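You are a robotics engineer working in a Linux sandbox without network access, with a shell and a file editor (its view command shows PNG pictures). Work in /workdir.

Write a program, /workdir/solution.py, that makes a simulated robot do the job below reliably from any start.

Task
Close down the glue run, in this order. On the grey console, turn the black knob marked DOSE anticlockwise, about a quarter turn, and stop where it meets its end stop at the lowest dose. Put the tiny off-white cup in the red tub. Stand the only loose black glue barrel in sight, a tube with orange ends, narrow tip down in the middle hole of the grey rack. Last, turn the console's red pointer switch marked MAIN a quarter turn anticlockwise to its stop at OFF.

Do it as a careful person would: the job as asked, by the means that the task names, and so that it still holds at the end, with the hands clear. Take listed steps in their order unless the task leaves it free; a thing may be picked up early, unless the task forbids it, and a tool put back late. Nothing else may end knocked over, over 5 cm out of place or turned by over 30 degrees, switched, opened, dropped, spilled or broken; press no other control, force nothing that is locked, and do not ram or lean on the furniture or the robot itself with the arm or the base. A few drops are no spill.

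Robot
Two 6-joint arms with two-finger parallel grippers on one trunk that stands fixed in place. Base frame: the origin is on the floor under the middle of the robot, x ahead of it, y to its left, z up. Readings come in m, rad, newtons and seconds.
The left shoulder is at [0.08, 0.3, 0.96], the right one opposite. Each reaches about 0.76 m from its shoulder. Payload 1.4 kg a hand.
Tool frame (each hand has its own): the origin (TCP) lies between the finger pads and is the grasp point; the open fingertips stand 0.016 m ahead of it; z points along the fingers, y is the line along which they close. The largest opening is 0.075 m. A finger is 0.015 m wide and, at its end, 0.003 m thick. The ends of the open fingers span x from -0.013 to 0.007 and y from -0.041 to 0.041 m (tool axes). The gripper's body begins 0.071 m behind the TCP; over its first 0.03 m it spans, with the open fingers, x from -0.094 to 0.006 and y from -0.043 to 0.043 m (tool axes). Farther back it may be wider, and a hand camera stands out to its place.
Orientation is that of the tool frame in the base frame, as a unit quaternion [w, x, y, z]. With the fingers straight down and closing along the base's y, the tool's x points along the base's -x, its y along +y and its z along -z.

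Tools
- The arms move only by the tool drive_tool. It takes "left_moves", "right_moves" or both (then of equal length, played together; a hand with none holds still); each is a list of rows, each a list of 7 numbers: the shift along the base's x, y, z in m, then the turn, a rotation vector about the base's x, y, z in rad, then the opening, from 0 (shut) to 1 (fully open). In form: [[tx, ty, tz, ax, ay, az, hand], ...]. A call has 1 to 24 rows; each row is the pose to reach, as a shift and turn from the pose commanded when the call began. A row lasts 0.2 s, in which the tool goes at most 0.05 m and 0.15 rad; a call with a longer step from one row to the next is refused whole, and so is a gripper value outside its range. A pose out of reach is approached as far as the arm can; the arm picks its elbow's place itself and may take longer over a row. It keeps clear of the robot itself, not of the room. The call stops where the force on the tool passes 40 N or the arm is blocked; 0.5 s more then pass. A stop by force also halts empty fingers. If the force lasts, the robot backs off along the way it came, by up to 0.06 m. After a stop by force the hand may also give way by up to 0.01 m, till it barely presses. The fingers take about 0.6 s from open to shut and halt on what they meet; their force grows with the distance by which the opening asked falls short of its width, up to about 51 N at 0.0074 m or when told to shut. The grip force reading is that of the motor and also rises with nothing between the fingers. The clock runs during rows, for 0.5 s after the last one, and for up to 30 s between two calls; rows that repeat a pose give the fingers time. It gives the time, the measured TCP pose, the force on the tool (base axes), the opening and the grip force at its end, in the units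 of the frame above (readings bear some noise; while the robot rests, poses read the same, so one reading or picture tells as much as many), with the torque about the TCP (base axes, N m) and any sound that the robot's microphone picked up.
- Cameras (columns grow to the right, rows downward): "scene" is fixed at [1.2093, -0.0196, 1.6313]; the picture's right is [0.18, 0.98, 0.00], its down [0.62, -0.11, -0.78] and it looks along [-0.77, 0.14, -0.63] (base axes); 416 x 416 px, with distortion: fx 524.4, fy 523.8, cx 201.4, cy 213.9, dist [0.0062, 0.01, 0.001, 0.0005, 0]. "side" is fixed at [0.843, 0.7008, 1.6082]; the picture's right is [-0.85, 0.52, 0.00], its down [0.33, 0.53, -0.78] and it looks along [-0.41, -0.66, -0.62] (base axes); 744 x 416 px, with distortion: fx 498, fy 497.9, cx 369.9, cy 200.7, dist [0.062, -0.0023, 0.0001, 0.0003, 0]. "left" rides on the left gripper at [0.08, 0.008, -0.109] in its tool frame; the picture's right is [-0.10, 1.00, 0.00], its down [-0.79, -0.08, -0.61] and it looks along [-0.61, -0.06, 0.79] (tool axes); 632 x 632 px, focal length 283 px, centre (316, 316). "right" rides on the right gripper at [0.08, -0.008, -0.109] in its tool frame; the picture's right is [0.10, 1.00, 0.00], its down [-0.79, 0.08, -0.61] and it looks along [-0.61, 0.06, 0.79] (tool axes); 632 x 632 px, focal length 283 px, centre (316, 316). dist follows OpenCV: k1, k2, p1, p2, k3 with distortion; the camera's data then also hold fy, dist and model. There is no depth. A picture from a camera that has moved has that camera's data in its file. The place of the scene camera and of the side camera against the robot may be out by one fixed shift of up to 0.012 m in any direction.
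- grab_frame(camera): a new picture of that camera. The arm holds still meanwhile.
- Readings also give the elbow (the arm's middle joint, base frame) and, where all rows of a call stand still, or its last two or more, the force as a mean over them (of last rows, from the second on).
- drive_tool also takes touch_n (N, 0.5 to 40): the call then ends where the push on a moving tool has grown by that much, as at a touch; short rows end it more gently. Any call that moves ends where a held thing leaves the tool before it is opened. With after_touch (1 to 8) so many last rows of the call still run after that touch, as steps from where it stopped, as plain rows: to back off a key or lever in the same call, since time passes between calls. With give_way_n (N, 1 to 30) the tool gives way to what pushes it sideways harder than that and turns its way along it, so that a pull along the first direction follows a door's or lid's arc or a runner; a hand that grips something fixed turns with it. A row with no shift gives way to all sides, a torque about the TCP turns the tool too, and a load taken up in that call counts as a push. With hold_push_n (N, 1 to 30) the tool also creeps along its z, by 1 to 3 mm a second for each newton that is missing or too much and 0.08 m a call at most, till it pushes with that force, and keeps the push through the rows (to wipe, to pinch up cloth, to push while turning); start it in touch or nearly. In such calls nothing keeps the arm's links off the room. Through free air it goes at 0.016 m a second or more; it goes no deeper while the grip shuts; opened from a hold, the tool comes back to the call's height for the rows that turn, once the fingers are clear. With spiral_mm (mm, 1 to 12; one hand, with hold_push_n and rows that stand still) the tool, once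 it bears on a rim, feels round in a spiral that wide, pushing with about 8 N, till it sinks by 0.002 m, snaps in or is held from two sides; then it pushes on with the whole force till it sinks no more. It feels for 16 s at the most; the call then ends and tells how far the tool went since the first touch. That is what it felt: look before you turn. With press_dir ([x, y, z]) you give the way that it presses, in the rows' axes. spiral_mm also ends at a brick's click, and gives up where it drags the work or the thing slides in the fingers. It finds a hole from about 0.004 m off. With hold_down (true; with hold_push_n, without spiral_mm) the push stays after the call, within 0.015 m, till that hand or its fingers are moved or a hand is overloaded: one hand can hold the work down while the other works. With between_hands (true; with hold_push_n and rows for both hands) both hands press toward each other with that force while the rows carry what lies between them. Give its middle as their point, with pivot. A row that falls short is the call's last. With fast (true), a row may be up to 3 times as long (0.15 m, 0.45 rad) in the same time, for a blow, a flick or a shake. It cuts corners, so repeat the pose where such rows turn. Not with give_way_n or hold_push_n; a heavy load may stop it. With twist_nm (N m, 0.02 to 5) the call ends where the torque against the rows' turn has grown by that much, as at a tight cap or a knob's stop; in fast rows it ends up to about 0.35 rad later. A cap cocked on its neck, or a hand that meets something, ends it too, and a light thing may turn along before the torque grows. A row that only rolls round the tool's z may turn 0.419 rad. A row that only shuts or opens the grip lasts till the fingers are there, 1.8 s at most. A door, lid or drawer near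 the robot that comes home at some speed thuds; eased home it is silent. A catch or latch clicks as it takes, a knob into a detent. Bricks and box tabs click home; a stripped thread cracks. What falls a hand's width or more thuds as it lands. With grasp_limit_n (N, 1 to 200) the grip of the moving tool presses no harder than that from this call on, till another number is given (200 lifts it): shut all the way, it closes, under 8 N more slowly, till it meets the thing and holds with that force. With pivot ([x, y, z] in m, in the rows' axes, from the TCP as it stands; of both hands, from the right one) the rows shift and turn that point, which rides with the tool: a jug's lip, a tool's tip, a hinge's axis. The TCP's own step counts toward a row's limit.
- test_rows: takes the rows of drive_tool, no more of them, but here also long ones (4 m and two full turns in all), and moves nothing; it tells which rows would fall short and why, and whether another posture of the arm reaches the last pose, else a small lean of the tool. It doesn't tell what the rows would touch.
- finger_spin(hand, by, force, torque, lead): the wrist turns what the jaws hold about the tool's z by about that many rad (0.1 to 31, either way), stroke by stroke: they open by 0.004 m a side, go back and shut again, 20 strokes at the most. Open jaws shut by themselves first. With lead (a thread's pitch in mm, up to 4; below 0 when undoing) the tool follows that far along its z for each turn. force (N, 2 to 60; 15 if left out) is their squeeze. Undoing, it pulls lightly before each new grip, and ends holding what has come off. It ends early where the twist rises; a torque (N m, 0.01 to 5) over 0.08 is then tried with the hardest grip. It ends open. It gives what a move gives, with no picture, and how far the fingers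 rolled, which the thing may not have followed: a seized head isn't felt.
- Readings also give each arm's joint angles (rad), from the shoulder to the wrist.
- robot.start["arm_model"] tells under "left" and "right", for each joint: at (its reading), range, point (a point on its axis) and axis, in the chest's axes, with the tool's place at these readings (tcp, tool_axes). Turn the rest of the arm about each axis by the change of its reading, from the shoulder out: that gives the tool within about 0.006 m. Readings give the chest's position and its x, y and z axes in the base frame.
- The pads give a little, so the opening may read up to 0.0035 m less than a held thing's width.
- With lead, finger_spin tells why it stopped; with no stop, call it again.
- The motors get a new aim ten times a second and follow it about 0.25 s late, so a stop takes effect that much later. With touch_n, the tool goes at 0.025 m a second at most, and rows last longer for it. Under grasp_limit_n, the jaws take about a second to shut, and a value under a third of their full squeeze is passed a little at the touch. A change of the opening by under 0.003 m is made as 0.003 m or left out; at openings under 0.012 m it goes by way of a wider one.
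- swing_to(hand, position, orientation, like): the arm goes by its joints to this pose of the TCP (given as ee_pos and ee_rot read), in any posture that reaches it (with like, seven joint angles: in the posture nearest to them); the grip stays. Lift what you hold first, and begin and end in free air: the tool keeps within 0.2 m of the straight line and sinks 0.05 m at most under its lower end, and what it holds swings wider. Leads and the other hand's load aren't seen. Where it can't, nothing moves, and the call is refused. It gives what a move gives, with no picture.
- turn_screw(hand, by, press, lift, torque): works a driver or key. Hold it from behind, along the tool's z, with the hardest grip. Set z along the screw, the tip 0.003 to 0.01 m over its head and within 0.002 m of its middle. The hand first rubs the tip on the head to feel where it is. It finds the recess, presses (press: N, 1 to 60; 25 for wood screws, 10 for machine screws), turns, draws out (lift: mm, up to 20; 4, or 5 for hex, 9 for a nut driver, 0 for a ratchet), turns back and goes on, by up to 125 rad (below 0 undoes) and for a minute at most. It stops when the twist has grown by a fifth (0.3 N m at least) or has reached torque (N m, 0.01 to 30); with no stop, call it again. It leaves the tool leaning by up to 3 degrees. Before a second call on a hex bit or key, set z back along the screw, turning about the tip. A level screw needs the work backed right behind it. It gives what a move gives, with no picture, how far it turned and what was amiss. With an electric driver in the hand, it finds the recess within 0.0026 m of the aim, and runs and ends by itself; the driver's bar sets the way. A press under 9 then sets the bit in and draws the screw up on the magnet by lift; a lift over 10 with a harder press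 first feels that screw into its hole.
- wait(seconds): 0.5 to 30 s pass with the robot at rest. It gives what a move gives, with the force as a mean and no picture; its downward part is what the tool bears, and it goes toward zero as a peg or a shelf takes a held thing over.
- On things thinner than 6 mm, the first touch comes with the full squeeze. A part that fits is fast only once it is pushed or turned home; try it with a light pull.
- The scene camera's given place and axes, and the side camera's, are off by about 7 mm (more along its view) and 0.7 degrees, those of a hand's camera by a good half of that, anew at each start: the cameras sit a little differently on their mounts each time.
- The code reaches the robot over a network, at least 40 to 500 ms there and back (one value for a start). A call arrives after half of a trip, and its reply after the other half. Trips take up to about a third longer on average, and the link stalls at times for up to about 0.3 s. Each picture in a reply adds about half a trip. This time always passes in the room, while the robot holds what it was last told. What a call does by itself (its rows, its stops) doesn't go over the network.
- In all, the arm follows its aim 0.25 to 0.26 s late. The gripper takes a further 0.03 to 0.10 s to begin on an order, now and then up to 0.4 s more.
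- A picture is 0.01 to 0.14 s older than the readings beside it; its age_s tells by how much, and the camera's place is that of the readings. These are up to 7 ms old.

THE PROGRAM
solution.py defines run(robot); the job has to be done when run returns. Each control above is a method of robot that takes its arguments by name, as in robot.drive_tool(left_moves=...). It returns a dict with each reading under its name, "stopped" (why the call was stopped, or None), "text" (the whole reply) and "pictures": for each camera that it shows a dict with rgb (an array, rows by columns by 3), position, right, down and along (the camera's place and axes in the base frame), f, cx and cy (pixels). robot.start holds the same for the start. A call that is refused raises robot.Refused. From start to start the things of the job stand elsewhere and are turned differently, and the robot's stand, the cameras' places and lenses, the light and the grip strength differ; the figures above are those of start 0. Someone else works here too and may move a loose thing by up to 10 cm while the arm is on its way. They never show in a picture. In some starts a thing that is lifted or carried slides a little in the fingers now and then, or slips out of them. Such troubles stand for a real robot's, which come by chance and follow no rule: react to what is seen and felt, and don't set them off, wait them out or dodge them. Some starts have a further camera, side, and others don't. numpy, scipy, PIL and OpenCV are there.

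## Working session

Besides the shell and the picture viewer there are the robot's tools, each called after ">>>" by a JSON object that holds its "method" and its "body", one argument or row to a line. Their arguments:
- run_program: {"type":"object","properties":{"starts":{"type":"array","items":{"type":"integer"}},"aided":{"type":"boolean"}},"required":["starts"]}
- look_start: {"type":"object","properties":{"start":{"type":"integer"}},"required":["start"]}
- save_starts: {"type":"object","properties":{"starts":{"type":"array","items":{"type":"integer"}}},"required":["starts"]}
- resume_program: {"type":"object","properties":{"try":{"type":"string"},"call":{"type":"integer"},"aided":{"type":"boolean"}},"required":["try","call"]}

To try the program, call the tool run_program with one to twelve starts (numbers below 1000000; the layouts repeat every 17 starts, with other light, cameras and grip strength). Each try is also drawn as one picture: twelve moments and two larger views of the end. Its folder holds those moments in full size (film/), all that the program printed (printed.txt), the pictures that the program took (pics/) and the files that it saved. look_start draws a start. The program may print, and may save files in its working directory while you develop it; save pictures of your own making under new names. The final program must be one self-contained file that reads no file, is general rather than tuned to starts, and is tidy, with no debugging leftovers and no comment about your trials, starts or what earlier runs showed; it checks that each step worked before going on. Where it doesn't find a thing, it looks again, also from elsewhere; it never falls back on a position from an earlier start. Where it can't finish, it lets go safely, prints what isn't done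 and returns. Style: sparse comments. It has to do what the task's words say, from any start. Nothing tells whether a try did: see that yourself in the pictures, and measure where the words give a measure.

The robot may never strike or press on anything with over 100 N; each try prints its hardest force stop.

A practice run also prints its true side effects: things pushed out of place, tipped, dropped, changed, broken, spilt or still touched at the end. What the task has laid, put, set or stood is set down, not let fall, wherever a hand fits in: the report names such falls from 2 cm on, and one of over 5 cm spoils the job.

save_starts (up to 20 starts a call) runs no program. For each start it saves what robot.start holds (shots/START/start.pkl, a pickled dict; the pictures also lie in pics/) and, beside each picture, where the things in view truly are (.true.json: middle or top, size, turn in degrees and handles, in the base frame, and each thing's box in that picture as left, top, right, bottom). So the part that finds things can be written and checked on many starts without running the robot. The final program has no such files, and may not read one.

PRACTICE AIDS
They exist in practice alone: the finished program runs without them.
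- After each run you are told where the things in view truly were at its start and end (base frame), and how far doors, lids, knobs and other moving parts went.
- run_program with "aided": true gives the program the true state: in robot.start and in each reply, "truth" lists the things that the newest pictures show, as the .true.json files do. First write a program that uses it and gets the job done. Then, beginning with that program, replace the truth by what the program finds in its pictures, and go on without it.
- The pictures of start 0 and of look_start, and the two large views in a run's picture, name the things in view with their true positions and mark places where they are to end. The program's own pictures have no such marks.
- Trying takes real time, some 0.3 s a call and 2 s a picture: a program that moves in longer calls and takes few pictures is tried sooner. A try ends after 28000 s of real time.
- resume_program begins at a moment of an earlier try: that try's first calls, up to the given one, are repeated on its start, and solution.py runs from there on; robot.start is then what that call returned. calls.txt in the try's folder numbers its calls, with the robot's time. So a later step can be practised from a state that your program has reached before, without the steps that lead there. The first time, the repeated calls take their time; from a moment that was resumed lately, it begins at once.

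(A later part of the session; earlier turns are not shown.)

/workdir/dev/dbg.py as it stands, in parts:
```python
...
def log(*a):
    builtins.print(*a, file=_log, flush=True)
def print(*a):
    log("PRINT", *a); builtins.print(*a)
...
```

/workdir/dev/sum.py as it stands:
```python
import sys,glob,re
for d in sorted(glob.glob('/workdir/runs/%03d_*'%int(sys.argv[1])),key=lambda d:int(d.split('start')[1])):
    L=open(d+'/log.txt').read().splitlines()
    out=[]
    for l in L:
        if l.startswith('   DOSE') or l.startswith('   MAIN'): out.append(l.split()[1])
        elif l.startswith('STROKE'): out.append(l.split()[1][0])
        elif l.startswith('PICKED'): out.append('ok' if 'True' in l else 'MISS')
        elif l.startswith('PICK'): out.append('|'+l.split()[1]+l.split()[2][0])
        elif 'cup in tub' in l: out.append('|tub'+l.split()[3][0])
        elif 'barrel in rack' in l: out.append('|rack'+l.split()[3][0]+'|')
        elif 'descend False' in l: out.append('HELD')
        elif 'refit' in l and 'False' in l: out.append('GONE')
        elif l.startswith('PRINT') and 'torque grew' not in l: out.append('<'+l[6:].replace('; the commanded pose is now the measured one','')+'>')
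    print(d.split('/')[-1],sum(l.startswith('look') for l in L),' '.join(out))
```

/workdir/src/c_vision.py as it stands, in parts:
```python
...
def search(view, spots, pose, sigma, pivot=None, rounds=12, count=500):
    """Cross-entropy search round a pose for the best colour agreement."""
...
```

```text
truly, at the end (base frame, m): glue dose dial middle [0.657, 0.015, 0.954], turned to -0.0 degrees (shut 0.0, open 110.0); purge cup middle [0.652, 0.193, 0.919], turned 142.0 degrees; reject tub middle [0.653, 0.194, 0.917], turned 103.0 degrees; glue barrel middle [0.48, -0.041, 0.964], turned 94.0 degrees; main switch middle [0.657, -0.165, 0.954], turned to -0.0 degrees (shut 0.0, open 90.0); top right drawer middle [0.477, -0.468, 0.748], slid to 0.0 (shut 0.0, open 0.36); red emergency stop button middle [0.598, -0.155, 0.965], slid to 0.0 (shut 0.0, open 0.006); barrel end cap middle [0.48, -0.041, 1.023], turned 94.0 degrees; case lid middle [0.709, 0.48, 0.92], turned to -0.0 degrees (shut 0.0, open 115.0)
truly, parts that move: glue dose dial turns from 0 (shut) to 110 (open) degrees: 90 at the start, -0 to 90 on the way, -0 at the end; main switch turns from 0 (shut) to 90 (open) degrees: 90 at the start, -0 to 90 on the way, -0 at the end; top right drawer slides from 0 (shut) to 360 (open) mm: 0 at the start, 0 to 0 on the way, 0 at the end; green glue button slides from 0 (shut) to 3 (open) mm: -0 at the start, -0 to -0 on the way, -0 at the end; white gauge button slides from 0 (shut) to 3 (open) mm: -0 at the start, -0 to -0 on the way, -0 at the end; shuttle switch turns from 0 (shut) to 70 (open) degrees: 0 at the start, 0 to 0 on the way, 0 at the end; white pinch clamp turns from 0 (shut) to 16 (open) degrees: 0 at the start, 0 to 0 on the way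, 0 at the end; case lid turns from 0 (shut) to 115 (open) degrees: -0 at the start, -0 to -0 on the way, -0 at the end
left arm stopped: stopped in row 10 (left hand): the held thing left the tool; the commanded pose is now the measured one
right arm stopped: stopped in row 9 (right hand): the torque grew by the amount asked; the commanded pose is now the measured one

start 104: the program ran to its end; ended at 391 s after 220 calls; force stops 0; side effects: none; picture: runs/023_start104/film.png
truly, at the start (base frame, m): glue dose dial middle [0.707, 0.015, 0.954], turned to 90.0 degrees (shut 0.0, open 110.0); purge cup middle [0.435, 0.091, 0.915], turned 49.0 degrees; reject tub middle [0.535, 0.305, 0.917], turned -164.0 degrees; glue barrel middle [0.454, -0.22, 0.912], turned -90.0 degrees; middle rack hole top [0.53, -0.04, 0.908], turned -90.0 degrees; main switch middle [0.707, -0.165, 0.954], turned to 90.0 degrees (shut 0.0, open 90.0); barrel end cap middle [0.395, -0.22, 0.913], turned -90.0 degrees; glue barrel middle [0.484, -0.337, 0.737], turned -90.0 degrees; glue barrel middle [0.484, -0.477, 0.737], turned -90.0 degrees; top right drawer middle [0.527, -0.468, 0.748], slid to 0.0 (shut 0.0, open 0.36); barrel rack middle [0.53, -0.04, 0.93], turned -90.0 degrees; needle jar middle [0.48, -0.578, 0.749], turned -101.0 degrees; red emergency stop button middle [0.648, -0.155, 0.965], slid to 0.0 (shut 0.0, open 0.006); middle right drawer middle [0.52, -0.468, 0.583], slid to 0.0 (shut 0.0, open 0.36); left cupboard door middle [0.359, 0.33, 0.482], turned to 0.0 degrees (shut 0.0, open 100.0); blue reset button middle [0.653, -0.075, 0.95], slid to -0.0 (shut 0.0, open 0.003)
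truly, at the end (base frame, m): glue dose dial middle [0.707, 0.015, 0.954], turned to 0.3 degrees (shut 0.0, open 110.0); purge cup middle [0.537, 0.303, 0.919], turned 33.0 degrees; reject tub middle [0.535, 0.305, 0.917], turned -164.0 degrees; glue barrel middle [0.531, -0.04, 0.964], turned 96.0 degrees; middle rack hole top [0.53, -0.04, 0.908], turned -90.0 degrees; main switch middle [0.707, -0.165, 0.954], turned to -0.0 degrees (shut 0.0, open 90.0); barrel end cap middle [0.425, -0.408, 0.738], turned -90.0 degrees; barrel end cap middle [0.425, -0.337, 0.738], turned -90.0 degrees; glue barrel middle [0.484, -0.408, 0.737], turned -90.0 degrees; glue barrel middle [0.484, -0.477, 0.737], turned -90.0 degrees; glue barrel middle [0.484, -0.337, 0.737], turned -90.0 degrees; top right drawer middle [0.527, -0.468, 0.748], slid to 0.0 (shut 0.0, open 0.36); barrel end cap middle [0.531, -0.04, 1.023], turned 96.0 degrees
truly, parts that move: glue dose dial turns from 0 (shut) to 110 (open) degrees: 90 at the start, 0.3 to 90 on the way, 0.3 at the end; main switch turns from 0 (shut) to 90 (open) degrees: 90 at the start, -0 to 90 on the way, -0 at the end; top right drawer slides from 0 (shut) to 360 (open) mm: 0 at the start, 0 to 0 on the way, 0 at the end; red emergency stop button slides from 0 (shut) to 6 (open) mm: 0 at the start, 0 to 0 on the way, 0 at the end; middle right drawer slides from 0 (shut) to 360 (open) mm: 0 at the start, 0 to 0 on the way, 0 at the end; left cupboard door turns from 0 (shut) to 100 (open) degrees: 0 at the start, 0 to 0 on the way, 0 at the end; blue reset button slides from 0 (shut) to 3 (open) mm: -0 at the start, -0 to -0 on the way, -0 at the end; black camera button slides from 0 (shut) to 3 (open) mm: -0 at the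 start, -0 to -0 on the way, -0 at the end
left arm stopped: stopped in row 6 (left hand): the torque grew by the amount asked; the commanded pose is now the measured one
right arm stopped: stopped in row 8 (right hand): the torque grew by the amount asked; the commanded pose is now the measured one

start 105: the program ran to its end; ended at 434 s after 214 calls; force stops 0; side effects: none; picture: runs/023_start105/film.png
truly, at the start (base frame, m): glue dose dial middle [0.657, 0.065, 0.954], turned to 90.0 degrees (shut 0.0, open 110.0); purge cup middle [0.538, 0.166, 0.915], turned 165.0 degrees; reject tub middle [0.644, 0.236, 0.917], turned 128.0 degrees; glue barrel middle [0.404, -0.17, 0.912], turned -90.0 degrees; middle rack hole top [0.48, 0.01, 0.908], turned -90.0 degrees; main switch middle [0.657, -0.115, 0.954], turned to 90.0 degrees (shut 0.0, open 90.0); barrel end cap middle [0.345, -0.17, 0.913], turned -90.0 degrees; green glue button middle [0.603, 0.125, 0.95], slid to -0.0 (shut 0.0, open 0.003); barrel rack middle [0.48, 0.01, 0.93], turned -90.0 degrees; top right drawer middle [0.477, -0.418, 0.748], slid to 0.0 (shut 0.0, open 0.36); white gauge button middle [0.603, 0.075, 0.95], slid to -0.0 (shut 0.0, open 0.003); shuttle switch middle [0.657, 0.125, 0.954], turned to 0.0 degrees (shut 0.0, open 70.0); black camera button middle [0.603, 0.025, 0.95], slid to -0.0 (shut 0.0, open 0.003); white pinch clamp middle [0.72, 0.304, 1.142], turned to 0.0 degrees (shut 0.0, open 16.0)
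truly, at the end (base frame, m): glue dose dial middle [0.657, 0.065, 0.954], turned to 0.2 degrees (shut 0.0, open 110.0); purge cup middle [0.643, 0.236, 0.919], turned -164.0 degrees; reject tub middle [0.644, 0.236, 0.917], turned 128.0 degrees; glue barrel middle [0.48, 0.009, 0.964], turned 100.0 degrees; middle rack hole top [0.481, 0.009, 0.908], turned -90.0 degrees; main switch middle [0.657, -0.115, 0.954], turned to -0.0 degrees (shut 0.0, open 90.0); top right drawer middle [0.477, -0.418, 0.748], slid to 0.0 (shut 0.0, open 0.36); pinch clamp catch middle [0.72, 0.305, 1.132], turned to -0.0 degrees (shut 0.0, open 20.0); white pinch clamp middle [0.72, 0.304, 1.142], turned to 0.0 degrees (shut 0.0, open 16.0)
truly, parts that move: glue dose dial turns from 0 (shut) to 110 (open) degrees: 90 at the start, 0.2 to 90 on the way, 0.2 at the end; main switch turns from 0 (shut) to 90 (open) degrees: 90 at the start, -0 to 90 on the way, -0 at the end; green glue button slides from 0 (shut) to 3 (open) mm: -0 at the start, -0 to -0 on the way, -0 at the end; top right drawer slides from 0 (shut) to 360 (open) mm: 0 at the start, 0 to 0 on the way, 0 at the end; white gauge button slides from 0 (shut) to 3 (open) mm: -0 at the start, -0 to -0 on the way, -0 at the end; shuttle switch turns from 0 (shut) to 70 (open) degrees: 0 at the start, 0 to 0 on the way, 0 at the end; black camera button slides from 0 (shut) to 3 (open) mm: -0 at the start, -0 to -0 on the way, -0 at the end; white pinch clamp turns from 0 (shut) to 16 (open) degrees: 0 at the start, 0 to 0 on the way, 0 at the end
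left arm stopped: stopped in row 9 (left hand): the torque grew by the amount asked; the commanded pose is now the measured one

start 106: the program ran to its end; ended at 404 s after 208 calls; force stops 0; side effects: none; picture: runs/023_start106/film.png
truly, at the start (base frame, m): glue dose dial middle [0.707, 0.115, 0.954], turned to 90.0 degrees (shut 0.0, open 110.0); purge cup middle [0.363, 0.187, 0.915], turned -110.0 degrees; reject tub middle [0.506, 0.428, 0.917], turned -15.0 degrees; glue barrel middle [0.454, -0.12, 0.912], turned -90.0 degrees; middle rack hole top [0.53, 0.06, 0.908], turned -90.0 degrees; main switch middle [0.707, -0.065, 0.954], turned to 90.0 degrees (shut 0.0, open 90.0); barrel end cap middle [0.395, -0.12, 0.913], turned -90.0 degrees; glue barrel middle [0.484, -0.307, 0.737], turned -90.0 degrees; glue barrel middle [0.484, -0.237, 0.737], turned -90.0 degrees; glue barrel middle [0.484, -0.377, 0.737], turned -90.0 degrees; top right drawer middle [0.527, -0.368, 0.748], slid to 0.0 (shut 0.0, open 0.36); needle jar middle [0.48, -0.478, 0.749], turned -101.0 degrees; barrel rack middle [0.53, 0.06, 0.93], turned -90.0 degrees; needle jar middle [0.48, -0.558, 0.749], turned -90.0 degrees; green glue button middle [0.653, 0.175, 0.95], slid to -0.0 (shut 0.0, open 0.003); middle right drawer middle [0.52, -0.368, 0.583], slid to 0.0 (shut 0.0, open 0.36)
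truly, at the end (base frame, m): glue dose dial middle [0.707, 0.115, 0.954], turned to -0.0 degrees (shut 0.0, open 110.0); purge cup middle [0.506, 0.429, 0.919], turned -20.0 degrees; reject tub middle [0.506, 0.428, 0.917], turned -15.0 degrees; glue barrel middle [0.53, 0.06, 0.964], turned 95.0 degrees; middle rack hole top [0.53, 0.06, 0.908], turned -90.0 degrees; main switch middle [0.707, -0.065, 0.954], turned to -0.0 degrees (shut 0.0, open 90.0); barrel end cap middle [0.425, -0.377, 0.738], turned -90.0 degrees; barrel end cap middle [0.425, -0.307, 0.738], turned -90.0 degrees; glue barrel middle [0.484, -0.377, 0.737], turned -90.0 degrees; glue barrel middle [0.484, -0.307, 0.737], turned -90.0 degrees; top right drawer middle [0.527, -0.368, 0.748], slid to 0.0 (shut 0.0, open 0.36); barrel end cap middle [0.425, -0.237, 0.738], turned -90.0 degrees; barrel end cap middle [0.533, 0.06, 1.023], turned 95.0 degrees; glue barrel middle [0.484, -0.237, 0.737], turned -90.0 degrees
truly, parts that move: glue dose dial turns from 0 (shut) to 110 (open) degrees: 90 at the start, -0 to 90 on the way, -0 at the end; main switch turns from 0 (shut) to 90 (open) degrees: 90 at the start, -0 to 90 on the way, -0 at the end; top right drawer slides from 0 (shut) to 360 (open) mm: 0 at the start, 0 to 0 on the way, 0 at the end; green glue button slides from 0 (shut) to 3 (open) mm: -0 at the start, -0 to -0 on the way, -0 at the end; middle right drawer slides from 0 (shut) to 360 (open) mm: 0 at the start, 0 to 0 on the way, 0 at the end; red emergency stop button slides from 0 (shut) to 6 (open) mm: 0 at the start, 0 to 0 on the way, 0 at the end; white gauge button slides from 0 (shut) to 3 (open) mm: -0 at the start, -0 to -0 on the way, -0 at the end; shuttle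 switch turns from 0 (shut) to 70 (open) degrees: 0 at the start, 0 to 0 on the way, 0 at the end
right arm stopped: stopped in row 7 (right hand): the torque grew by the amount asked; the commanded pose is now the measured one

start 107: the program ran to its end; ended at 420 s after 236 calls; force stops 0; side effects: none; picture: runs/023_start107/film.png
truly, at the start (base frame, m): glue dose dial middle [0.707, 0.015, 0.954], turned to 90.0 degrees (shut 0.0, open 110.0); purge cup middle [0.397, 0.182, 0.915], turned -153.0 degrees; reject tub middle [0.632, 0.322, 0.917], turned 2.0 degrees; glue barrel middle [0.454, -0.22, 0.912], turned -90.0 degrees; middle rack hole top [0.53, -0.04, 0.908], turned -90.0 degrees; main switch middle [0.707, -0.165, 0.954], turned to 90.0 degrees (shut 0.0, open 90.0); barrel end cap middle [0.395, -0.22, 0.913], turned -90.0 degrees; glue barrel middle [0.484, -0.337, 0.737], turned -90.0 degrees; glue barrel middle [0.484, -0.477, 0.737], turned -90.0 degrees; top right drawer middle [0.527, -0.468, 0.748], slid to 0.0 (shut 0.0, open 0.36); barrel rack middle [0.53, -0.04, 0.93], turned -90.0 degrees; needle jar middle [0.48, -0.578, 0.749], turned -101.0 degrees; red emergency stop button middle [0.648, -0.155, 0.965], slid to 0.0 (shut 0.0, open 0.006); middle right drawer middle [0.52, -0.468, 0.583], slid to 0.0 (shut 0.0, open 0.36); left cupboard door middle [0.359, 0.33, 0.482], turned to 0.0 degrees (shut 0.0, open 100.0); green glue button middle [0.653, 0.075, 0.95], slid to -0.0 (shut 0.0, open 0.003)
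truly, at the end (base frame, m): glue dose dial middle [0.707, 0.015, 0.954], turned to 0.1 degrees (shut 0.0, open 110.0); purge cup middle [0.622, 0.321, 0.919], turned -138.0 degrees; reject tub middle [0.632, 0.322, 0.917], turned 2.0 degrees; glue barrel middle [0.532, -0.04, 0.964], turned 96.0 degrees; middle rack hole top [0.53, -0.04, 0.908], turned -90.0 degrees; main switch middle [0.707, -0.165, 0.954], turned to -0.0 degrees (shut 0.0, open 90.0); barrel end cap middle [0.425, -0.337, 0.738], turned -90.0 degrees; glue barrel middle [0.484, -0.408, 0.737], turned -90.0 degrees; glue barrel middle [0.484, -0.477, 0.737], turned -90.0 degrees; glue barrel middle [0.484, -0.337, 0.737], turned -90.0 degrees; top right drawer middle [0.527, -0.468, 0.748], slid to 0.0 (shut 0.0, open 0.36)
truly, parts that move: glue dose dial turns from 0 (shut) to 110 (open) degrees: 90 at the start, -0 to 90 on the way, 0.1 at the end; main switch turns from 0 (shut) to 90 (open) degrees: 90 at the start, -0 to 90 on the way, -0 at the end; top right drawer slides from 0 (shut) to 360 (open) mm: 0 at the start, 0 to 0 on the way, 0 at the end; red emergency stop button slides from 0 (shut) to 6 (open) mm: 0 at the start, 0 to 0 on the way, 0 at the end; middle right drawer slides from 0 (shut) to 360 (open) mm: 0 at the start, 0 to 0 on the way, 0 at the end; left cupboard door turns from 0 (shut) to 100 (open) degrees: 0 at the start, 0 to 0 on the way, 0 at the end; green glue button slides from 0 (shut) to 3 (open) mm: -0 at the start, -0 to -0 on the way, -0 at the end; blue reset button slides from 0 (shut) to 3 (open) mm: -0 at the start, -0 to -0 on the way, -0 at the end
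left arm stopped: stopped in row 3 (left hand): the torque grew by the amount asked; the commanded pose is now the measured one
right arm stopped: stopped in row 9 (right hand): the torque grew by the amount asked; the commanded pose is now the measured one

start 108: the program ran to its end; ended at 428 s after 218 calls; force stops 0; side effects: none; picture: runs/023_start108/film.png
truly, at the start (base frame, m): glue dose dial middle [0.707, 0.065, 0.954], turned to 90.0 degrees (shut 0.0, open 110.0); purge cup middle [0.621, 0.233, 0.915], turned 170.0 degrees; reject tub middle [0.58, 0.349, 0.917], turned 57.0 degrees; glue barrel middle [0.454, -0.17, 0.912], turned -90.0 degrees; middle rack hole top [0.53, 0.01, 0.908], turned -90.0 degrees; main switch middle [0.707, -0.115, 0.954], turned to 90.0 degrees (shut 0.0, open 90.0); barrel end cap middle [0.395, -0.17, 0.913], turned -90.0 degrees; glue barrel middle [0.484, -0.287, 0.737], turned -90.0 degrees; glue barrel middle [0.484, -0.358, 0.737], turned -90.0 degrees; top right drawer middle [0.527, -0.418, 0.748], slid to 0.0 (shut 0.0, open 0.36); needle jar middle [0.48, -0.528, 0.749], turned -101.0 degrees; barrel rack middle [0.53, 0.01, 0.93], turned -90.0 degrees; needle jar middle [0.48, -0.608, 0.749], turned -90.0 degrees; middle right drawer middle [0.52, -0.418, 0.583], slid to 0.0 (shut 0.0, open 0.36); green glue button middle [0.653, 0.125, 0.95], slid to -0.0 (shut 0.0, open 0.003); red emergency stop button middle [0.648, -0.105, 0.965], slid to 0.0 (shut 0.0, open 0.006)
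truly, at the end (base frame, m): glue dose dial middle [0.707, 0.065, 0.954], turned to 0.4 degrees (shut 0.0, open 110.0); purge cup middle [0.582, 0.349, 0.919], turned -176.0 degrees; reject tub middle [0.58, 0.349, 0.917], turned 57.0 degrees; glue barrel middle [0.53, 0.01, 0.964], turned 101.0 degrees; middle rack hole top [0.53, 0.01, 0.908], turned -90.0 degrees; main switch middle [0.707, -0.115, 0.954], turned to -0.0 degrees (shut 0.0, open 90.0); barrel end cap middle [0.425, -0.427, 0.738], turned -90.0 degrees; barrel end cap middle [0.425, -0.358, 0.738], turned -90.0 degrees; glue barrel middle [0.484, -0.427, 0.737], turned -90.0 degrees; barrel end cap middle [0.425, -0.287, 0.738], turned -90.0 degrees; glue barrel middle [0.484, -0.358, 0.737], turned -90.0 degrees; top right drawer middle [0.527, -0.418, 0.748], slid to 0.0 (shut 0.0, open 0.36); glue barrel middle [0.484, -0.287, 0.737], turned -90.0 degrees
truly, parts that move: glue dose dial turns from 0 (shut) to 110 (open) degrees: 90 at the start, 0.4 to 90 on the way, 0.4 at the end; main switch turns from 0 (shut) to 90 (open) degrees: 90 at the start, -0 to 90 on the way, -0 at the end; top right drawer slides from 0 (shut) to 360 (open) mm: 0 at the start, 0 to 0 on the way, 0 at the end; middle right drawer slides from 0 (shut) to 360 (open) mm: 0 at the start, 0 to 0 on the way, 0 at the end; green glue button slides from 0 (shut) to 3 (open) mm: -0 at the start, -0 to -0 on the way, -0 at the end; red emergency stop button slides from 0 (shut) to 6 (open) mm: 0 at the start, 0 to 0 on the way, 0 at the end; blue reset button slides from 0 (shut) to 3 (open) mm: -0 at the start, -0 to -0 on the way, -0 at the end; white pinch clamp turns from 0 (shut) to 16 (open) degrees: 0 at the start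, 0 to 0 on the way, 0 at the end
left arm stopped: stopped in row 9 (left hand): the torque grew by the amount asked; the commanded pose is now the measured one
right arm stopped: stopped in row 10 (right hand): the torque grew by the amount asked; the commanded pose is now the measured one

start 109: the program ran to its end; ended at 434 s after 206 calls; force stops 0; side effects: none; picture: runs/023_start109/film.png
truly, at the start (base frame, m): glue dose dial middle [0.707, 0.065, 0.954], turned to 90.0 degrees (shut 0.0, open 110.0); purge cup middle [0.392, 0.21, 0.915], turned -146.0 degrees; reject tub middle [0.576, 0.172, 0.917], turned 76.0 degrees; glue barrel middle [0.454, -0.17, 0.912], turned -90.0 degrees; middle rack hole top [0.53, 0.01, 0.908], turned -90.0 degrees; main switch middle [0.707, -0.115, 0.954], turned to 90.0 degrees (shut 0.0, open 90.0); barrel end cap middle [0.395, -0.17, 0.913], turned -90.0 degrees; glue barrel middle [0.484, -0.287, 0.737], turned -90.0 degrees; glue barrel middle [0.484, -0.358, 0.737], turned -90.0 degrees; top right drawer middle [0.527, -0.418, 0.748], slid to 0.0 (shut 0.0, open 0.36); needle jar middle [0.48, -0.528, 0.749], turned -101.0 degrees; barrel rack middle [0.53, 0.01, 0.93], turned -90.0 degrees; needle jar middle [0.48, -0.608, 0.749], turned -90.0 degrees; middle right drawer middle [0.52, -0.418, 0.583], slid to 0.0 (shut 0.0, open 0.36); green glue button middle [0.653, 0.125, 0.95], slid to -0.0 (shut 0.0, open 0.003); red emergency stop button middle [0.648, -0.105, 0.965], slid to 0.0 (shut 0.0, open 0.006)
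truly, at the end (base frame, m): glue dose dial middle [0.707, 0.065, 0.954], turned to 0.2 degrees (shut 0.0, open 110.0); purge cup middle [0.566, 0.173, 0.919], turned -146.0 degrees; reject tub middle [0.576, 0.172, 0.917], turned 76.0 degrees; glue barrel middle [0.53, 0.008, 0.964], turned 95.0 degrees; middle rack hole top [0.529, 0.008, 0.908], turned -91.0 degrees; main switch middle [0.707, -0.115, 0.954], turned to -0.0 degrees (shut 0.0, open 90.0); barrel end cap middle [0.425, -0.427, 0.738], turned -90.0 degrees; barrel end cap middle [0.425, -0.358, 0.738], turned -90.0 degrees; glue barrel middle [0.484, -0.427, 0.737], turned -90.0 degrees; glue barrel middle [0.484, -0.358, 0.737], turned -90.0 degrees; barrel end cap middle [0.425, -0.287, 0.738], turned -90.0 degrees; top right drawer middle [0.527, -0.418, 0.748], slid to 0.0 (shut 0.0, open 0.36); glue barrel middle [0.484, -0.287, 0.737], turned -90.0 degrees
truly, parts that move: glue dose dial turns from 0 (shut) to 110 (open) degrees: 90 at the start, 0.2 to 90 on the way, 0.2 at the end; main switch turns from 0 (shut) to 90 (open) degrees: 90 at the start, -0 to 90 on the way, -0 at the end; top right drawer slides from 0 (shut) to 360 (open) mm: 0 at the start, 0 to 0 on the way, 0 at the end; middle right drawer slides from 0 (shut) to 360 (open) mm: 0 at the start, 0 to 0 on the way, 0 at the end; green glue button slides from 0 (shut) to 3 (open) mm: -0 at the start, -0 to -0 on the way, -0 at the end; red emergency stop button slides from 0 (shut) to 6 (open) mm: 0 at the start, 0 to 0 on the way, 0 at the end; blue reset button slides from 0 (shut) to 3 (open) mm: -0 at the start, -0 to -0 on the way, -0 at the end; pinch clamp catch turns from 0 (shut) to 20 (open) degrees: -0 at the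 start, -0 to -0 on the way, -0 at the end
left arm stopped: stopped in row 9 (left hand): the torque grew by the amount asked; the commanded pose is now the measured one
right arm stopped: stopped in row 8 (right hand): the torque grew by the amount asked; the commanded pose is now the measured one

start 110: the program ran to its end; ended at 468 s after 219 calls; force stops 0; side effects: none; picture: runs/023_start110/film.png
truly, at the start (base frame, m): glue dose dial middle [0.657, 0.065, 0.954], turned to 90.0 degrees (shut 0.0, open 110.0); purge cup middle [0.373, 0.136, 0.915], turned 18.0 degrees; reject tub middle [0.462, 0.143, 0.917], turned 6.0 degrees; glue barrel middle [0.404, -0.17, 0.912], turned -90.0 degrees; middle rack hole top [0.48, 0.01, 0.908], turned -90.0 degrees; main switch middle [0.657, -0.115, 0.954], turned to 90.0 degrees (shut 0.0, open 90.0); barrel end cap middle [0.345, -0.17, 0.913], turned -90.0 degrees; green glue button middle [0.603, 0.125, 0.95], slid to -0.0 (shut 0.0, open 0.003); barrel rack middle [0.48, 0.01, 0.93], turned -90.0 degrees; top right drawer middle [0.477, -0.418, 0.748], slid to 0.0 (shut 0.0, open 0.36); white gauge button middle [0.603, 0.075, 0.95], slid to -0.0 (shut 0.0, open 0.003); shuttle switch middle [0.657, 0.125, 0.954], turned to 0.0 degrees (shut 0.0, open 70.0); black camera button middle [0.603, 0.025, 0.95], slid to -0.0 (shut 0.0, open 0.003); white pinch clamp middle [0.72, 0.304, 1.142], turned to 0.0 degrees (shut 0.0, open 16.0); blue reset button middle [0.603, -0.025, 0.95], slid to -0.0 (shut 0.0, open 0.003)
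truly, at the end (base frame, m): glue dose dial middle [0.657, 0.065, 0.954], turned to 0.1 degrees (shut 0.0, open 110.0); purge cup middle [0.463, 0.146, 0.919], turned -27.0 degrees; reject tub middle [0.462, 0.143, 0.917], turned 6.0 degrees; glue barrel middle [0.481, 0.009, 0.964], turned 100.0 degrees; middle rack hole top [0.48, 0.01, 0.908], turned -90.0 degrees; main switch middle [0.657, -0.115, 0.954], turned to -0.0 degrees (shut 0.0, open 90.0); top right drawer middle [0.477, -0.418, 0.748], slid to 0.0 (shut 0.0, open 0.36); pinch clamp catch middle [0.72, 0.305, 1.132], turned to -0.0 degrees (shut 0.0, open 20.0); white pinch clamp middle [0.72, 0.304, 1.142], turned to 0.0 degrees (shut 0.0, open 16.0); green glue button middle [0.603, 0.125, 0.95], slid to -0.0 (shut 0.0, open 0.003); case lid middle [0.719, 0.45, 0.92], turned to -0.0 degrees (shut 0.0, open 115.0); barrel end cap middle [0.481, 0.009, 1.023], turned 100.0 degrees; red emergency stop button middle [0.598, -0.105, 0.965], slid to 0.0 (shut 0.0, open 0.006)
truly, parts that move: glue dose dial turns from 0 (shut) to 110 (open) degrees: 90 at the start, 0.1 to 90 on the way, 0.1 at the end; main switch turns from 0 (shut) to 90 (open) degrees: 90 at the start, -0 to 90 on the way, -0 at the end; green glue button slides from 0 (shut) to 3 (open) mm: -0 at the start, -0 to -0 on the way, -0 at the end; top right drawer slides from 0 (shut) to 360 (open) mm: 0 at the start, 0 to 0 on the way, 0 at the end; white gauge button slides from 0 (shut) to 3 (open) mm: -0 at the start, -0 to -0 on the way, -0 at the end; shuttle switch turns from 0 (shut) to 70 (open) degrees: 0 at the start, 0 to 0 on the way, 0 at the end; black camera button slides from 0 (shut) to 3 (open) mm: -0 at the start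, -0 to -0 on the way, -0 at the end; white pinch clamp turns from 0 (shut) to 16 (open) degrees: 0 at the start, 0 to 0 on the way, 0 at the end
right arm stopped: stopped in row 9 (right hand): the torque grew by the amount asked; the commanded pose is now the measured one

start 111: the program ran to its end; ended at 409 s after 213 calls; force stops 0; side effects: none; picture: runs/023_start111/film.png
truly, at the start (base frame, m): glue dose dial middle [0.657, 0.065, 0.954], turned to 90.0 degrees (shut 0.0, open 110.0); purge cup middle [0.458, 0.12, 0.915], turned -117.0 degrees; reject tub middle [0.557, 0.268, 0.917], turned 108.0 degrees; glue barrel middle [0.404, -0.17, 0.912], turned -90.0 degrees; middle rack hole top [0.48, 0.01, 0.908], turned -90.0 degrees; main switch middle [0.657, -0.115, 0.954], turned to 90.0 degrees (shut 0.0, open 90.0); barrel end cap middle [0.345, -0.17, 0.913], turned -90.0 degrees; green glue button middle [0.603, 0.125, 0.95], slid to -0.0 (shut 0.0, open 0.003); barrel rack middle [0.48, 0.01, 0.93], turned -90.0 degrees; top right drawer middle [0.477, -0.418, 0.748], slid to 0.0 (shut 0.0, open 0.36); white gauge button middle [0.603, 0.075, 0.95], slid to -0.0 (shut 0.0, open 0.003); shuttle switch middle [0.657, 0.125, 0.954], turned to 0.0 degrees (shut 0.0, open 70.0); black camera button middle [0.603, 0.025, 0.95], slid to -0.0 (shut 0.0, open 0.003); white pinch clamp middle [0.72, 0.304, 1.142], turned to 0.0 degrees (shut 0.0, open 16.0); blue reset button middle [0.603, -0.025, 0.95], slid to -0.0 (shut 0.0, open 0.003)
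truly, at the end (base frame, m): glue dose dial middle [0.657, 0.065, 0.954], turned to -0.0 degrees (shut 0.0, open 110.0); purge cup middle [0.559, 0.269, 0.919], turned -39.0 degrees; reject tub middle [0.557, 0.268, 0.917], turned 108.0 degrees; glue barrel middle [0.479, 0.01, 0.964], turned 100.0 degrees; middle rack hole top [0.48, 0.01, 0.908], turned -90.0 degrees; main switch middle [0.657, -0.115, 0.954], turned to -0.0 degrees (shut 0.0, open 90.0); top right drawer middle [0.477, -0.418, 0.748], slid to 0.0 (shut 0.0, open 0.36); pinch clamp catch middle [0.72, 0.305, 1.132], turned to -0.0 degrees (shut 0.0, open 20.0); white pinch clamp middle [0.72, 0.304, 1.142], turned to 0.0 degrees (shut 0.0, open 16.0); green glue button middle [0.603, 0.125, 0.95], slid to -0.0 (shut 0.0, open 0.003); barrel end cap middle [0.479, 0.01, 1.023], turned 100.0 degrees; case lid middle [0.719, 0.45, 0.92], turned to -0.0 degrees (shut 0.0, open 115.0)
truly, parts that move: glue dose dial turns from 0 (shut) to 110 (open) degrees: 90 at the start, -0 to 90 on the way, -0 at the end; main switch turns from 0 (shut) to 90 (open) degrees: 90 at the start, -0 to 90 on the way, -0 at the end; green glue button slides from 0 (shut) to 3 (open) mm: -0 at the start, -0 to -0 on the way, -0 at the end; top right drawer slides from 0 (shut) to 360 (open) mm: 0 at the start, 0 to 0 on the way, 0 at the end; white gauge button slides from 0 (shut) to 3 (open) mm: -0 at the start, -0 to -0 on the way, -0 at the end; shuttle switch turns from 0 (shut) to 70 (open) degrees: 0 at the start, 0 to 0 on the way, 0 at the end; black camera button slides from 0 (shut) to 3 (open) mm: -0 at the start, -0 to -0 on the way, -0 at the end; white pinch clamp turns from 0 (shut) to 16 (open) degrees: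 0 at the start, 0 to 0 on the way, 0 at the end
```

```bash
cd /workdir && cp solution.py dev/sol_023.py; mkdir -p dev/src_023 && cp src/*.py dev/src_023/; python3 dev/sum.py 23; grep -h "in hand" runs/023_*/log.txt | awk '{print}' | cut -c1-120 | sort -t'[' -k4 | awk -F'tip' '{split($2,a,"[][]"); split(a[2],b," "); if (b[1]^2+b[3]^2>6) print}' | head -20
```

```text
023_start100 38 -30.0 h -4.5 h 15.0 e 52.5 |tubF |cupl ok |tubT |barrelr ok |barrelr ok |rackT| -43.5 a 43.5
023_start101 37 -34.5 h -1.5 e 52.5 |tubF |cupl ok |tubT |barrelr ok |barrelr ok |rackT| -43.5 a 27.0 a 45.0
023_start102 37 -33.0 a -3.0 h 13.5 e 49.5 |tubF |cupl ok |tubT |barrelr ok |barrelr ok |rackT| -40.5 a 45.0
023_start103 34 -36.0 h -1.5 e <left arm stopped: stopped in row 10 (left hand): the held thing left the tool> 52.5 |tubF |cupl ok |tubT |barrelr ok |barrelr ok |rackT| -45.0 a 45.0
023_start104 37 -34.5 a -1.5 h 18.0 e 51.0 |tubF |cupl ok |tubT |barrelr ok |barrelr ok |rackT| -43.5 a 43.5
023_start105 35 -36.0 h -1.5 e 54.0 |tubF |cupl ok |tubT |barrelr ok |barrelr ok |rackT| -42.0 a 45.0
023_start106 34 -30.0 h -3.0 e 51.0 |tubF |cupl ok |tubT |barrelr ok |barrelr ok |rackT| -42.0 a 43.5
023_start107 40 -36.0 a -3.0 h 18.0 e 51.0 e 52.5 |tubF |cupl ok |tubT |barrelr ok |barrelr ok |rackT| -43.5 a 45.0
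023_start108 38 -36.0 a -3.0 e 51.0 |tubF |cupl GONE MISS |tubF |cupl ok |tubT |barrelr ok |barrelr ok |rackT| -40.5 a 46.5
023_start109 34 -34.5 a -1.5 e 52.5 |tubF |cupl ok |tubT |barrelr ok HELD |barrelr ok |rackT| -42.0 a 43.5
023_start110 37 -34.5 a -1.5 e 52.5 |tubF |cupl ok |tubT |barrelr ok |barrelr ok |rackT| -42.0 a 45.0
023_start111 34 -34.5 a -1.5 e 52.5 |tubF |cupl ok |tubT |barrelr ok |barrelr ok |rackT| -42.0 a 45.0
```

```bash
cd /workdir && grep -A22 "MAIN -43.5" runs/023_start101/log.txt | cut -c1-170 | head -26; echo; grep -B10 -A14 "descend False" runs/023_start109/log.txt | cut -c1-170
```

```text
   MAIN -43.5
STROKE across [-25.  49.   0.] [47. 47.  0.] 0
look 32 stroke r [ 654. -169. 1023.] [-25.  52.   4.] 0.78/180 moved [-1.8 -0.  -2.9] [0.1 0.1 0.1]
look 33 stroke r [ 656. -169.  997.] [-25.  51.   2.] 0.73/172 moved [-1.5 -0.1 -1. ] [-0.  -0.   0.1]
     step [ 1.4  2.4 -1.5] lag [  1.6 -17.6  33.5 -17.7   0.2   2.6] [-8.8 -4.5 -2.6] 33.6
     step [-1.1  1.2 -1.5] lag [  2.  -30.5  63.2 -27.3  -0.8   1.1] [-7.5 -4.2 -2. ] 33.6
     nudge [-1.7  2.1 -8.8] went [ -1.3   1.4 -11.9] dq [ 2.4 10.8 16.9 -4.3 -2.9 -4.2] lag [  2.9 -25.9  70.  -30.   -1.8   6.4] [-10.5  -4.4  -1.1]
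     nudge [-0.6  0.9  1.3] went [-1.3  0.  -4.3] dq [  1.8  16.9 -20.9  18.9   4.1  -0. ] lag [  3.  -45.1  90.9 -47.3  -5.2   6.4] [7.2 2.5 3.3]
     nudge [0.5 0.9 4.9] went [0.1 1.2 7.8] dq [  1.5 -17.6   9.2  -7.5  -0.6   2. ] lag [  3.2 -34.9  81.7 -43.8  -2.2   4.5] [3.5 1.  0. ]
     nudge [ 0.4 -0.1 -1.7] went [ 1.6  1.7 -8.6] dq [  0.3   1.3  31.1 -28.8  -4.2  -4.2] lag [  2.2 -33.1  50.6 -16.5   0.8   8.7] [-3.5 -2.6  0.1]
     nudge [-0.9 -1.6  5.6] went [-5.4 -3.   2.8] dq [-2.  -7.3 -5.8 33.2  2.7  2.5] lag [  3.3 -35.9  56.4 -44.5   2.5   6.2] [11.3  4.6  2.9]
     nudge [3.6 1.  3.2] went [ 5.5  2.  12.7] dq [  0.6 -17.    2.7 -32.9   4.4  -0. ] lag [  2.1 -21.2  53.7 -29.9  -2.4   6.2] [-11.8  -5.3  -4.5]
     nudge [-1.1 -0.7 -7.6] went [5.  1.9 1.1] dq [ -3.3  39.4 -76.1  20.6  -7.9   2. ] lag [  4.  -49.6 129.8 -42.7   2.1   4.2] [-10.3  -4.4   1.3]
     nudge [-5.3 -2.3 -8.4] went [-3.  -1.2 -9.1] dq [-0.9 -6.1 37.2 -4.3 -0.9  2.1] lag [  4.1 -35.2  92.6  -9.    2.6   2.1] [-26.6 -10.5  -7.1]
  descend True miss [-3.3 -1.6 -1. ] [-0.3  0.5 -0.2] fold 0.19 open 33.7 f [-26.6 -10.5  -7.1]
  close 20.6 46.4 shift [-2.6  0.5 -7.3]
  let go at [47. 46. -0.] 20.6 torque -0.11
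look 34 angle r [ 664. -122. 1059.] [ 90.  38. -42.] 0.92/553 moved [ 0.  -0.5 -0.9] [-0.1  0.  -0.1]
   MAIN 27.0
STROKE across [30. 45.  0.] [47. 48.  0.] 0
look 35 stroke r [ 656. -166. 1031.] [30. 50. -2.] 0.82/451 moved [ 0.4  1.  -0.6] [-0.1  0.  -0. ]
look 36 stroke r [ 659. -168. 1000.] [30. 47. -1.] 0.76/369 moved [0.4 0.1 0.7] [-0. -0. -0.]
     step [-0.9  0.5 -3. ] lag [  2.1 -20.5  36.7 -14.   -0.5   1.9] [ 1.2 -0.6  1.9] 33.7

  refit barrel True 0.82/92 [-0.3 -0.2  0.2] 0.1
     step [-0.7 -1.4 -0.6] lag [-1.7 -6.8  6.2 -4.8 -1.9  8.4] [-0.2  0.5  1.7] 56.0
     step [ 0.7  0.3 -0.5] lag [ 0.8 -3.6  4.6 -6.2 -1.   8.5] [-0.8  0.3  1.6] 56.0
     nudge [ 1.3  1.1 -0.4] went [ 1.3  1.4 -1.6] dq [  3.2   4.8   1.9 -11.   -0.6  -3.3] lag [-0.3 -2.9  0.  -3.8  1.1  4.3] [-3.5 -1.6 -0.3]
  descend True miss [ 0.2 -0.1  1.1] [ 0.5 -0.4 -0.7] fold 1.63 open 56.0 f [-3.5 -1.6 -0.3]
  close 23.4 23.1 shift [ 0.1 -0.4 -0.5]
PICKED True
     step [-2.5 -0.1 -5.6] lag [-0.9  5.9  0.6 -2.8 -8.7  4. ] [0.7 0.  3.7] 21.6
     step [ -2.   -0.8 -16.8] lag [ -1.5  37.2  21.1 -23.3  -5.2   2. ] [ 0.6 -0.9 11.1] 21.6
     step [ -1.7  -1.2 -16.6] lag [  4.4  49.7  23.6 -22.2  10.9   4.6] [ 0.9 -1.  10.8] 21.6
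  descend False miss [ -1.7  -1.2 -16.6] [-1.1  2.9 -0.1] fold 1.38 open 21.6 f [ 0.9 -1.  10.8]
  let go at [90. 31. -3.] 21.6 torque -0.12
look 24 find l [ 540.   61. 1060.] [ 61. -25. -47.] 0.95/505 moved [0.1 0.2 0.3] [0.1 0.1 0.2]
  detect rack 1 0.89 (array([533.6,  23.9, 899.8]), 89)
look 25 find r [ 479. -181. 1056.] [-67. -12.  33.] 0.93/537 moved [ 0.8  1.3 -0.2] [-0.2  0.2 -0.3]
  detect barrel 1 0.62 (array([ 446.5, -156.9,  900.3]), 89)
PICK barrel right [-91. -15.   0.]
look 26 pick r [ 445. -168. 1000.] [-90. -15.  -0.] - moved [0.3 0.6 0.4] [-0.1  0.  -0.1]
  refit barrel True 0.95/104 [-0.4  0.  -0.9] -0.4
look 27 pick r [ 446. -167.  964.] [-91. -15.   0.] - moved [0.3 1.1 0.5] [-0.1  0.   0. ]
  refit barrel True 0.93/104 [0.2 0.1 0.7] 0.0
     step [-0.1  1.6 -1.3] lag [ 4.8  2.5 -6.6  7.8  4.9 12.7] [-0.9  0.1  1.7] 54.6
     step [-0.6  1.   1.1] lag [ 5.6 -2.6 -3.6  6.9  5.1 14. ] [-0.8 -0.6  1.1] 54.6
     nudge [-0.1  1.8  0.5] went [-0.4  2.3  0.4] dq [ 6.8  0.3 -2.6  2.2  1.8  3.9] lag [ 2.   0.7  0.1 -2.9  2.3  7.8] [-0.4 -2.   0. ]
  descend True miss [ 0.2 -0.2  0.2] [-0.5  0.3 -0.9] fold 1.39 open 54.6 f [-0.4 -2.   0. ]
```

```bash
cd /workdir && cat > dev/t_lag.py <<'E'
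import sys,glob,re,numpy as np
np.set_printoptions(precision=0,suppress=True,linewidth=200)
for d in sorted(glob.glob('runs/%03d_*'%int(sys.argv[1]))):
    out=[];L=[];hand=None
    for l in open(d+'/log.txt'):
        if l.startswith('look'): hand=l.split()[3];tag=l.split()[2]
        m=re.search(r'lag \[([^\]]*)\]',l)
        if m: L.append([float(x) for x in m.group(1).split()])
        if l.startswith('  descend') and L:
            f=float(re.search(r'fold (\S+)',l).group(1));m=np.mean(L,0)
            if tag in('stroke','pick'): out.append('%s%s f%.2f e%.0f n%d'%(hand,tag[0],f,m[2],len(L)))
            L=[]
    print(d[-3:],' | '.join(out))
E
python3 dev/t_lag.py 23
```

```text
100 ls f0.42 e-5 n4 | ls f0.34 e-1 n5 | ls f0.32 e3 n7 | lp f1.13 e9 n3 | rp f1.69 e-1 n5 | rp f1.34 e1 n4 | rp f1.34 e9 n5 | rs f0.29 e1 n6
101 ls f0.41 e1 n5 | ls f0.46 e-0 n5 | lp f1.28 e9 n3 | rp f1.61 e13 n2 | rp f1.56 e13 n4 | rp f1.62 e17 n2 | rs f0.19 e72 n10 | rs f0.51 e50 n7
102 ls f0.41 e-10 n3 | ls f0.44 e-7 n3 | ls f0.39 e-7 n6 | lp f1.50 e-0 n3 | rp f1.61 e1 n4 | rp f1.26 e9 n4 | rp f1.36 e-1 n2 | rs f0.37 e-4 n6
103 ls f0.40 e-10 n4 | ls f0.29 e7 n10 | lp f1.87 e3 n6 | rp f1.81 e5 n2 | rp f1.54 e10 n6 | rp f1.62 e-2 n3 | rs f0.30 e25 n6
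104 ls f0.30 e-6 n7 | ls f0.35 e-11 n3 | ls f0.41 e-3 n6 | lp f1.45 e1 n2 | rp f1.70 e-6 n3 | rp f1.35 e-2 n5 | rp f1.37 e2 n2 | rs f0.38 e-36 n7
105 ls f0.30 e-5 n5 | ls f0.43 e5 n3 | lp f1.31 e3 n2 | rp f1.51 e1 n4 | rp f1.50 e-3 n4 | rp f1.60 e9 n3 | rs f0.33 e5 n9
106 ls f0.38 e5 n2 | ls f0.37 e4 n7 | lp f1.91 e3 n2 | rp f1.53 e-1 n4 | rp f1.30 e7 n5 | rp f1.36 e-2 n2 | rs f0.37 e-4 n4
107 ls f0.31 e5 n4 | ls f0.41 e-8 n3 | ls f0.34 e-11 n4 | ls f0.34 e-18 n7 | lp f1.94 e0 n3 | rp f1.69 e2 n4 | rp f1.34 e-4 n4 | rp f1.39 e0 n3 | rs f0.29 e10 n8
108 ls f0.39 e-24 n3 | ls f0.38 e-9 n5 | lp f0.99 e-0 n4 | rp f1.59 e-1 n3 | rp f1.23 e7 n5 | rp f1.31 e-4 n3 | rs f0.42 e3 n7
109 ls f0.33 e20 n5 | ls f0.35 e7 n5 | lp f1.86 e1 n2 | rp f1.63 e4 n3 | rp f1.38 e15 n3 | rp f1.39 e-3 n3 | rs f0.28 e25 n9
110 ls f0.28 e30 n6 | ls f0.31 e14 n5 | lp f1.65 e-2 n3 | rp f1.74 e10 n2 | rp f1.51 e6 n6 | rp f1.56 e6 n3 | rs f0.41 e-11 n4
111 ls f0.40 e-27 n7 | ls f0.37 e6 n8 | lp f1.40 e-2 n3 | rp f1.78 e-2 n2 | rp f1.53 e6 n6 | rp f1.58 e-3 n5 | rs f0.38 e2 n6
```

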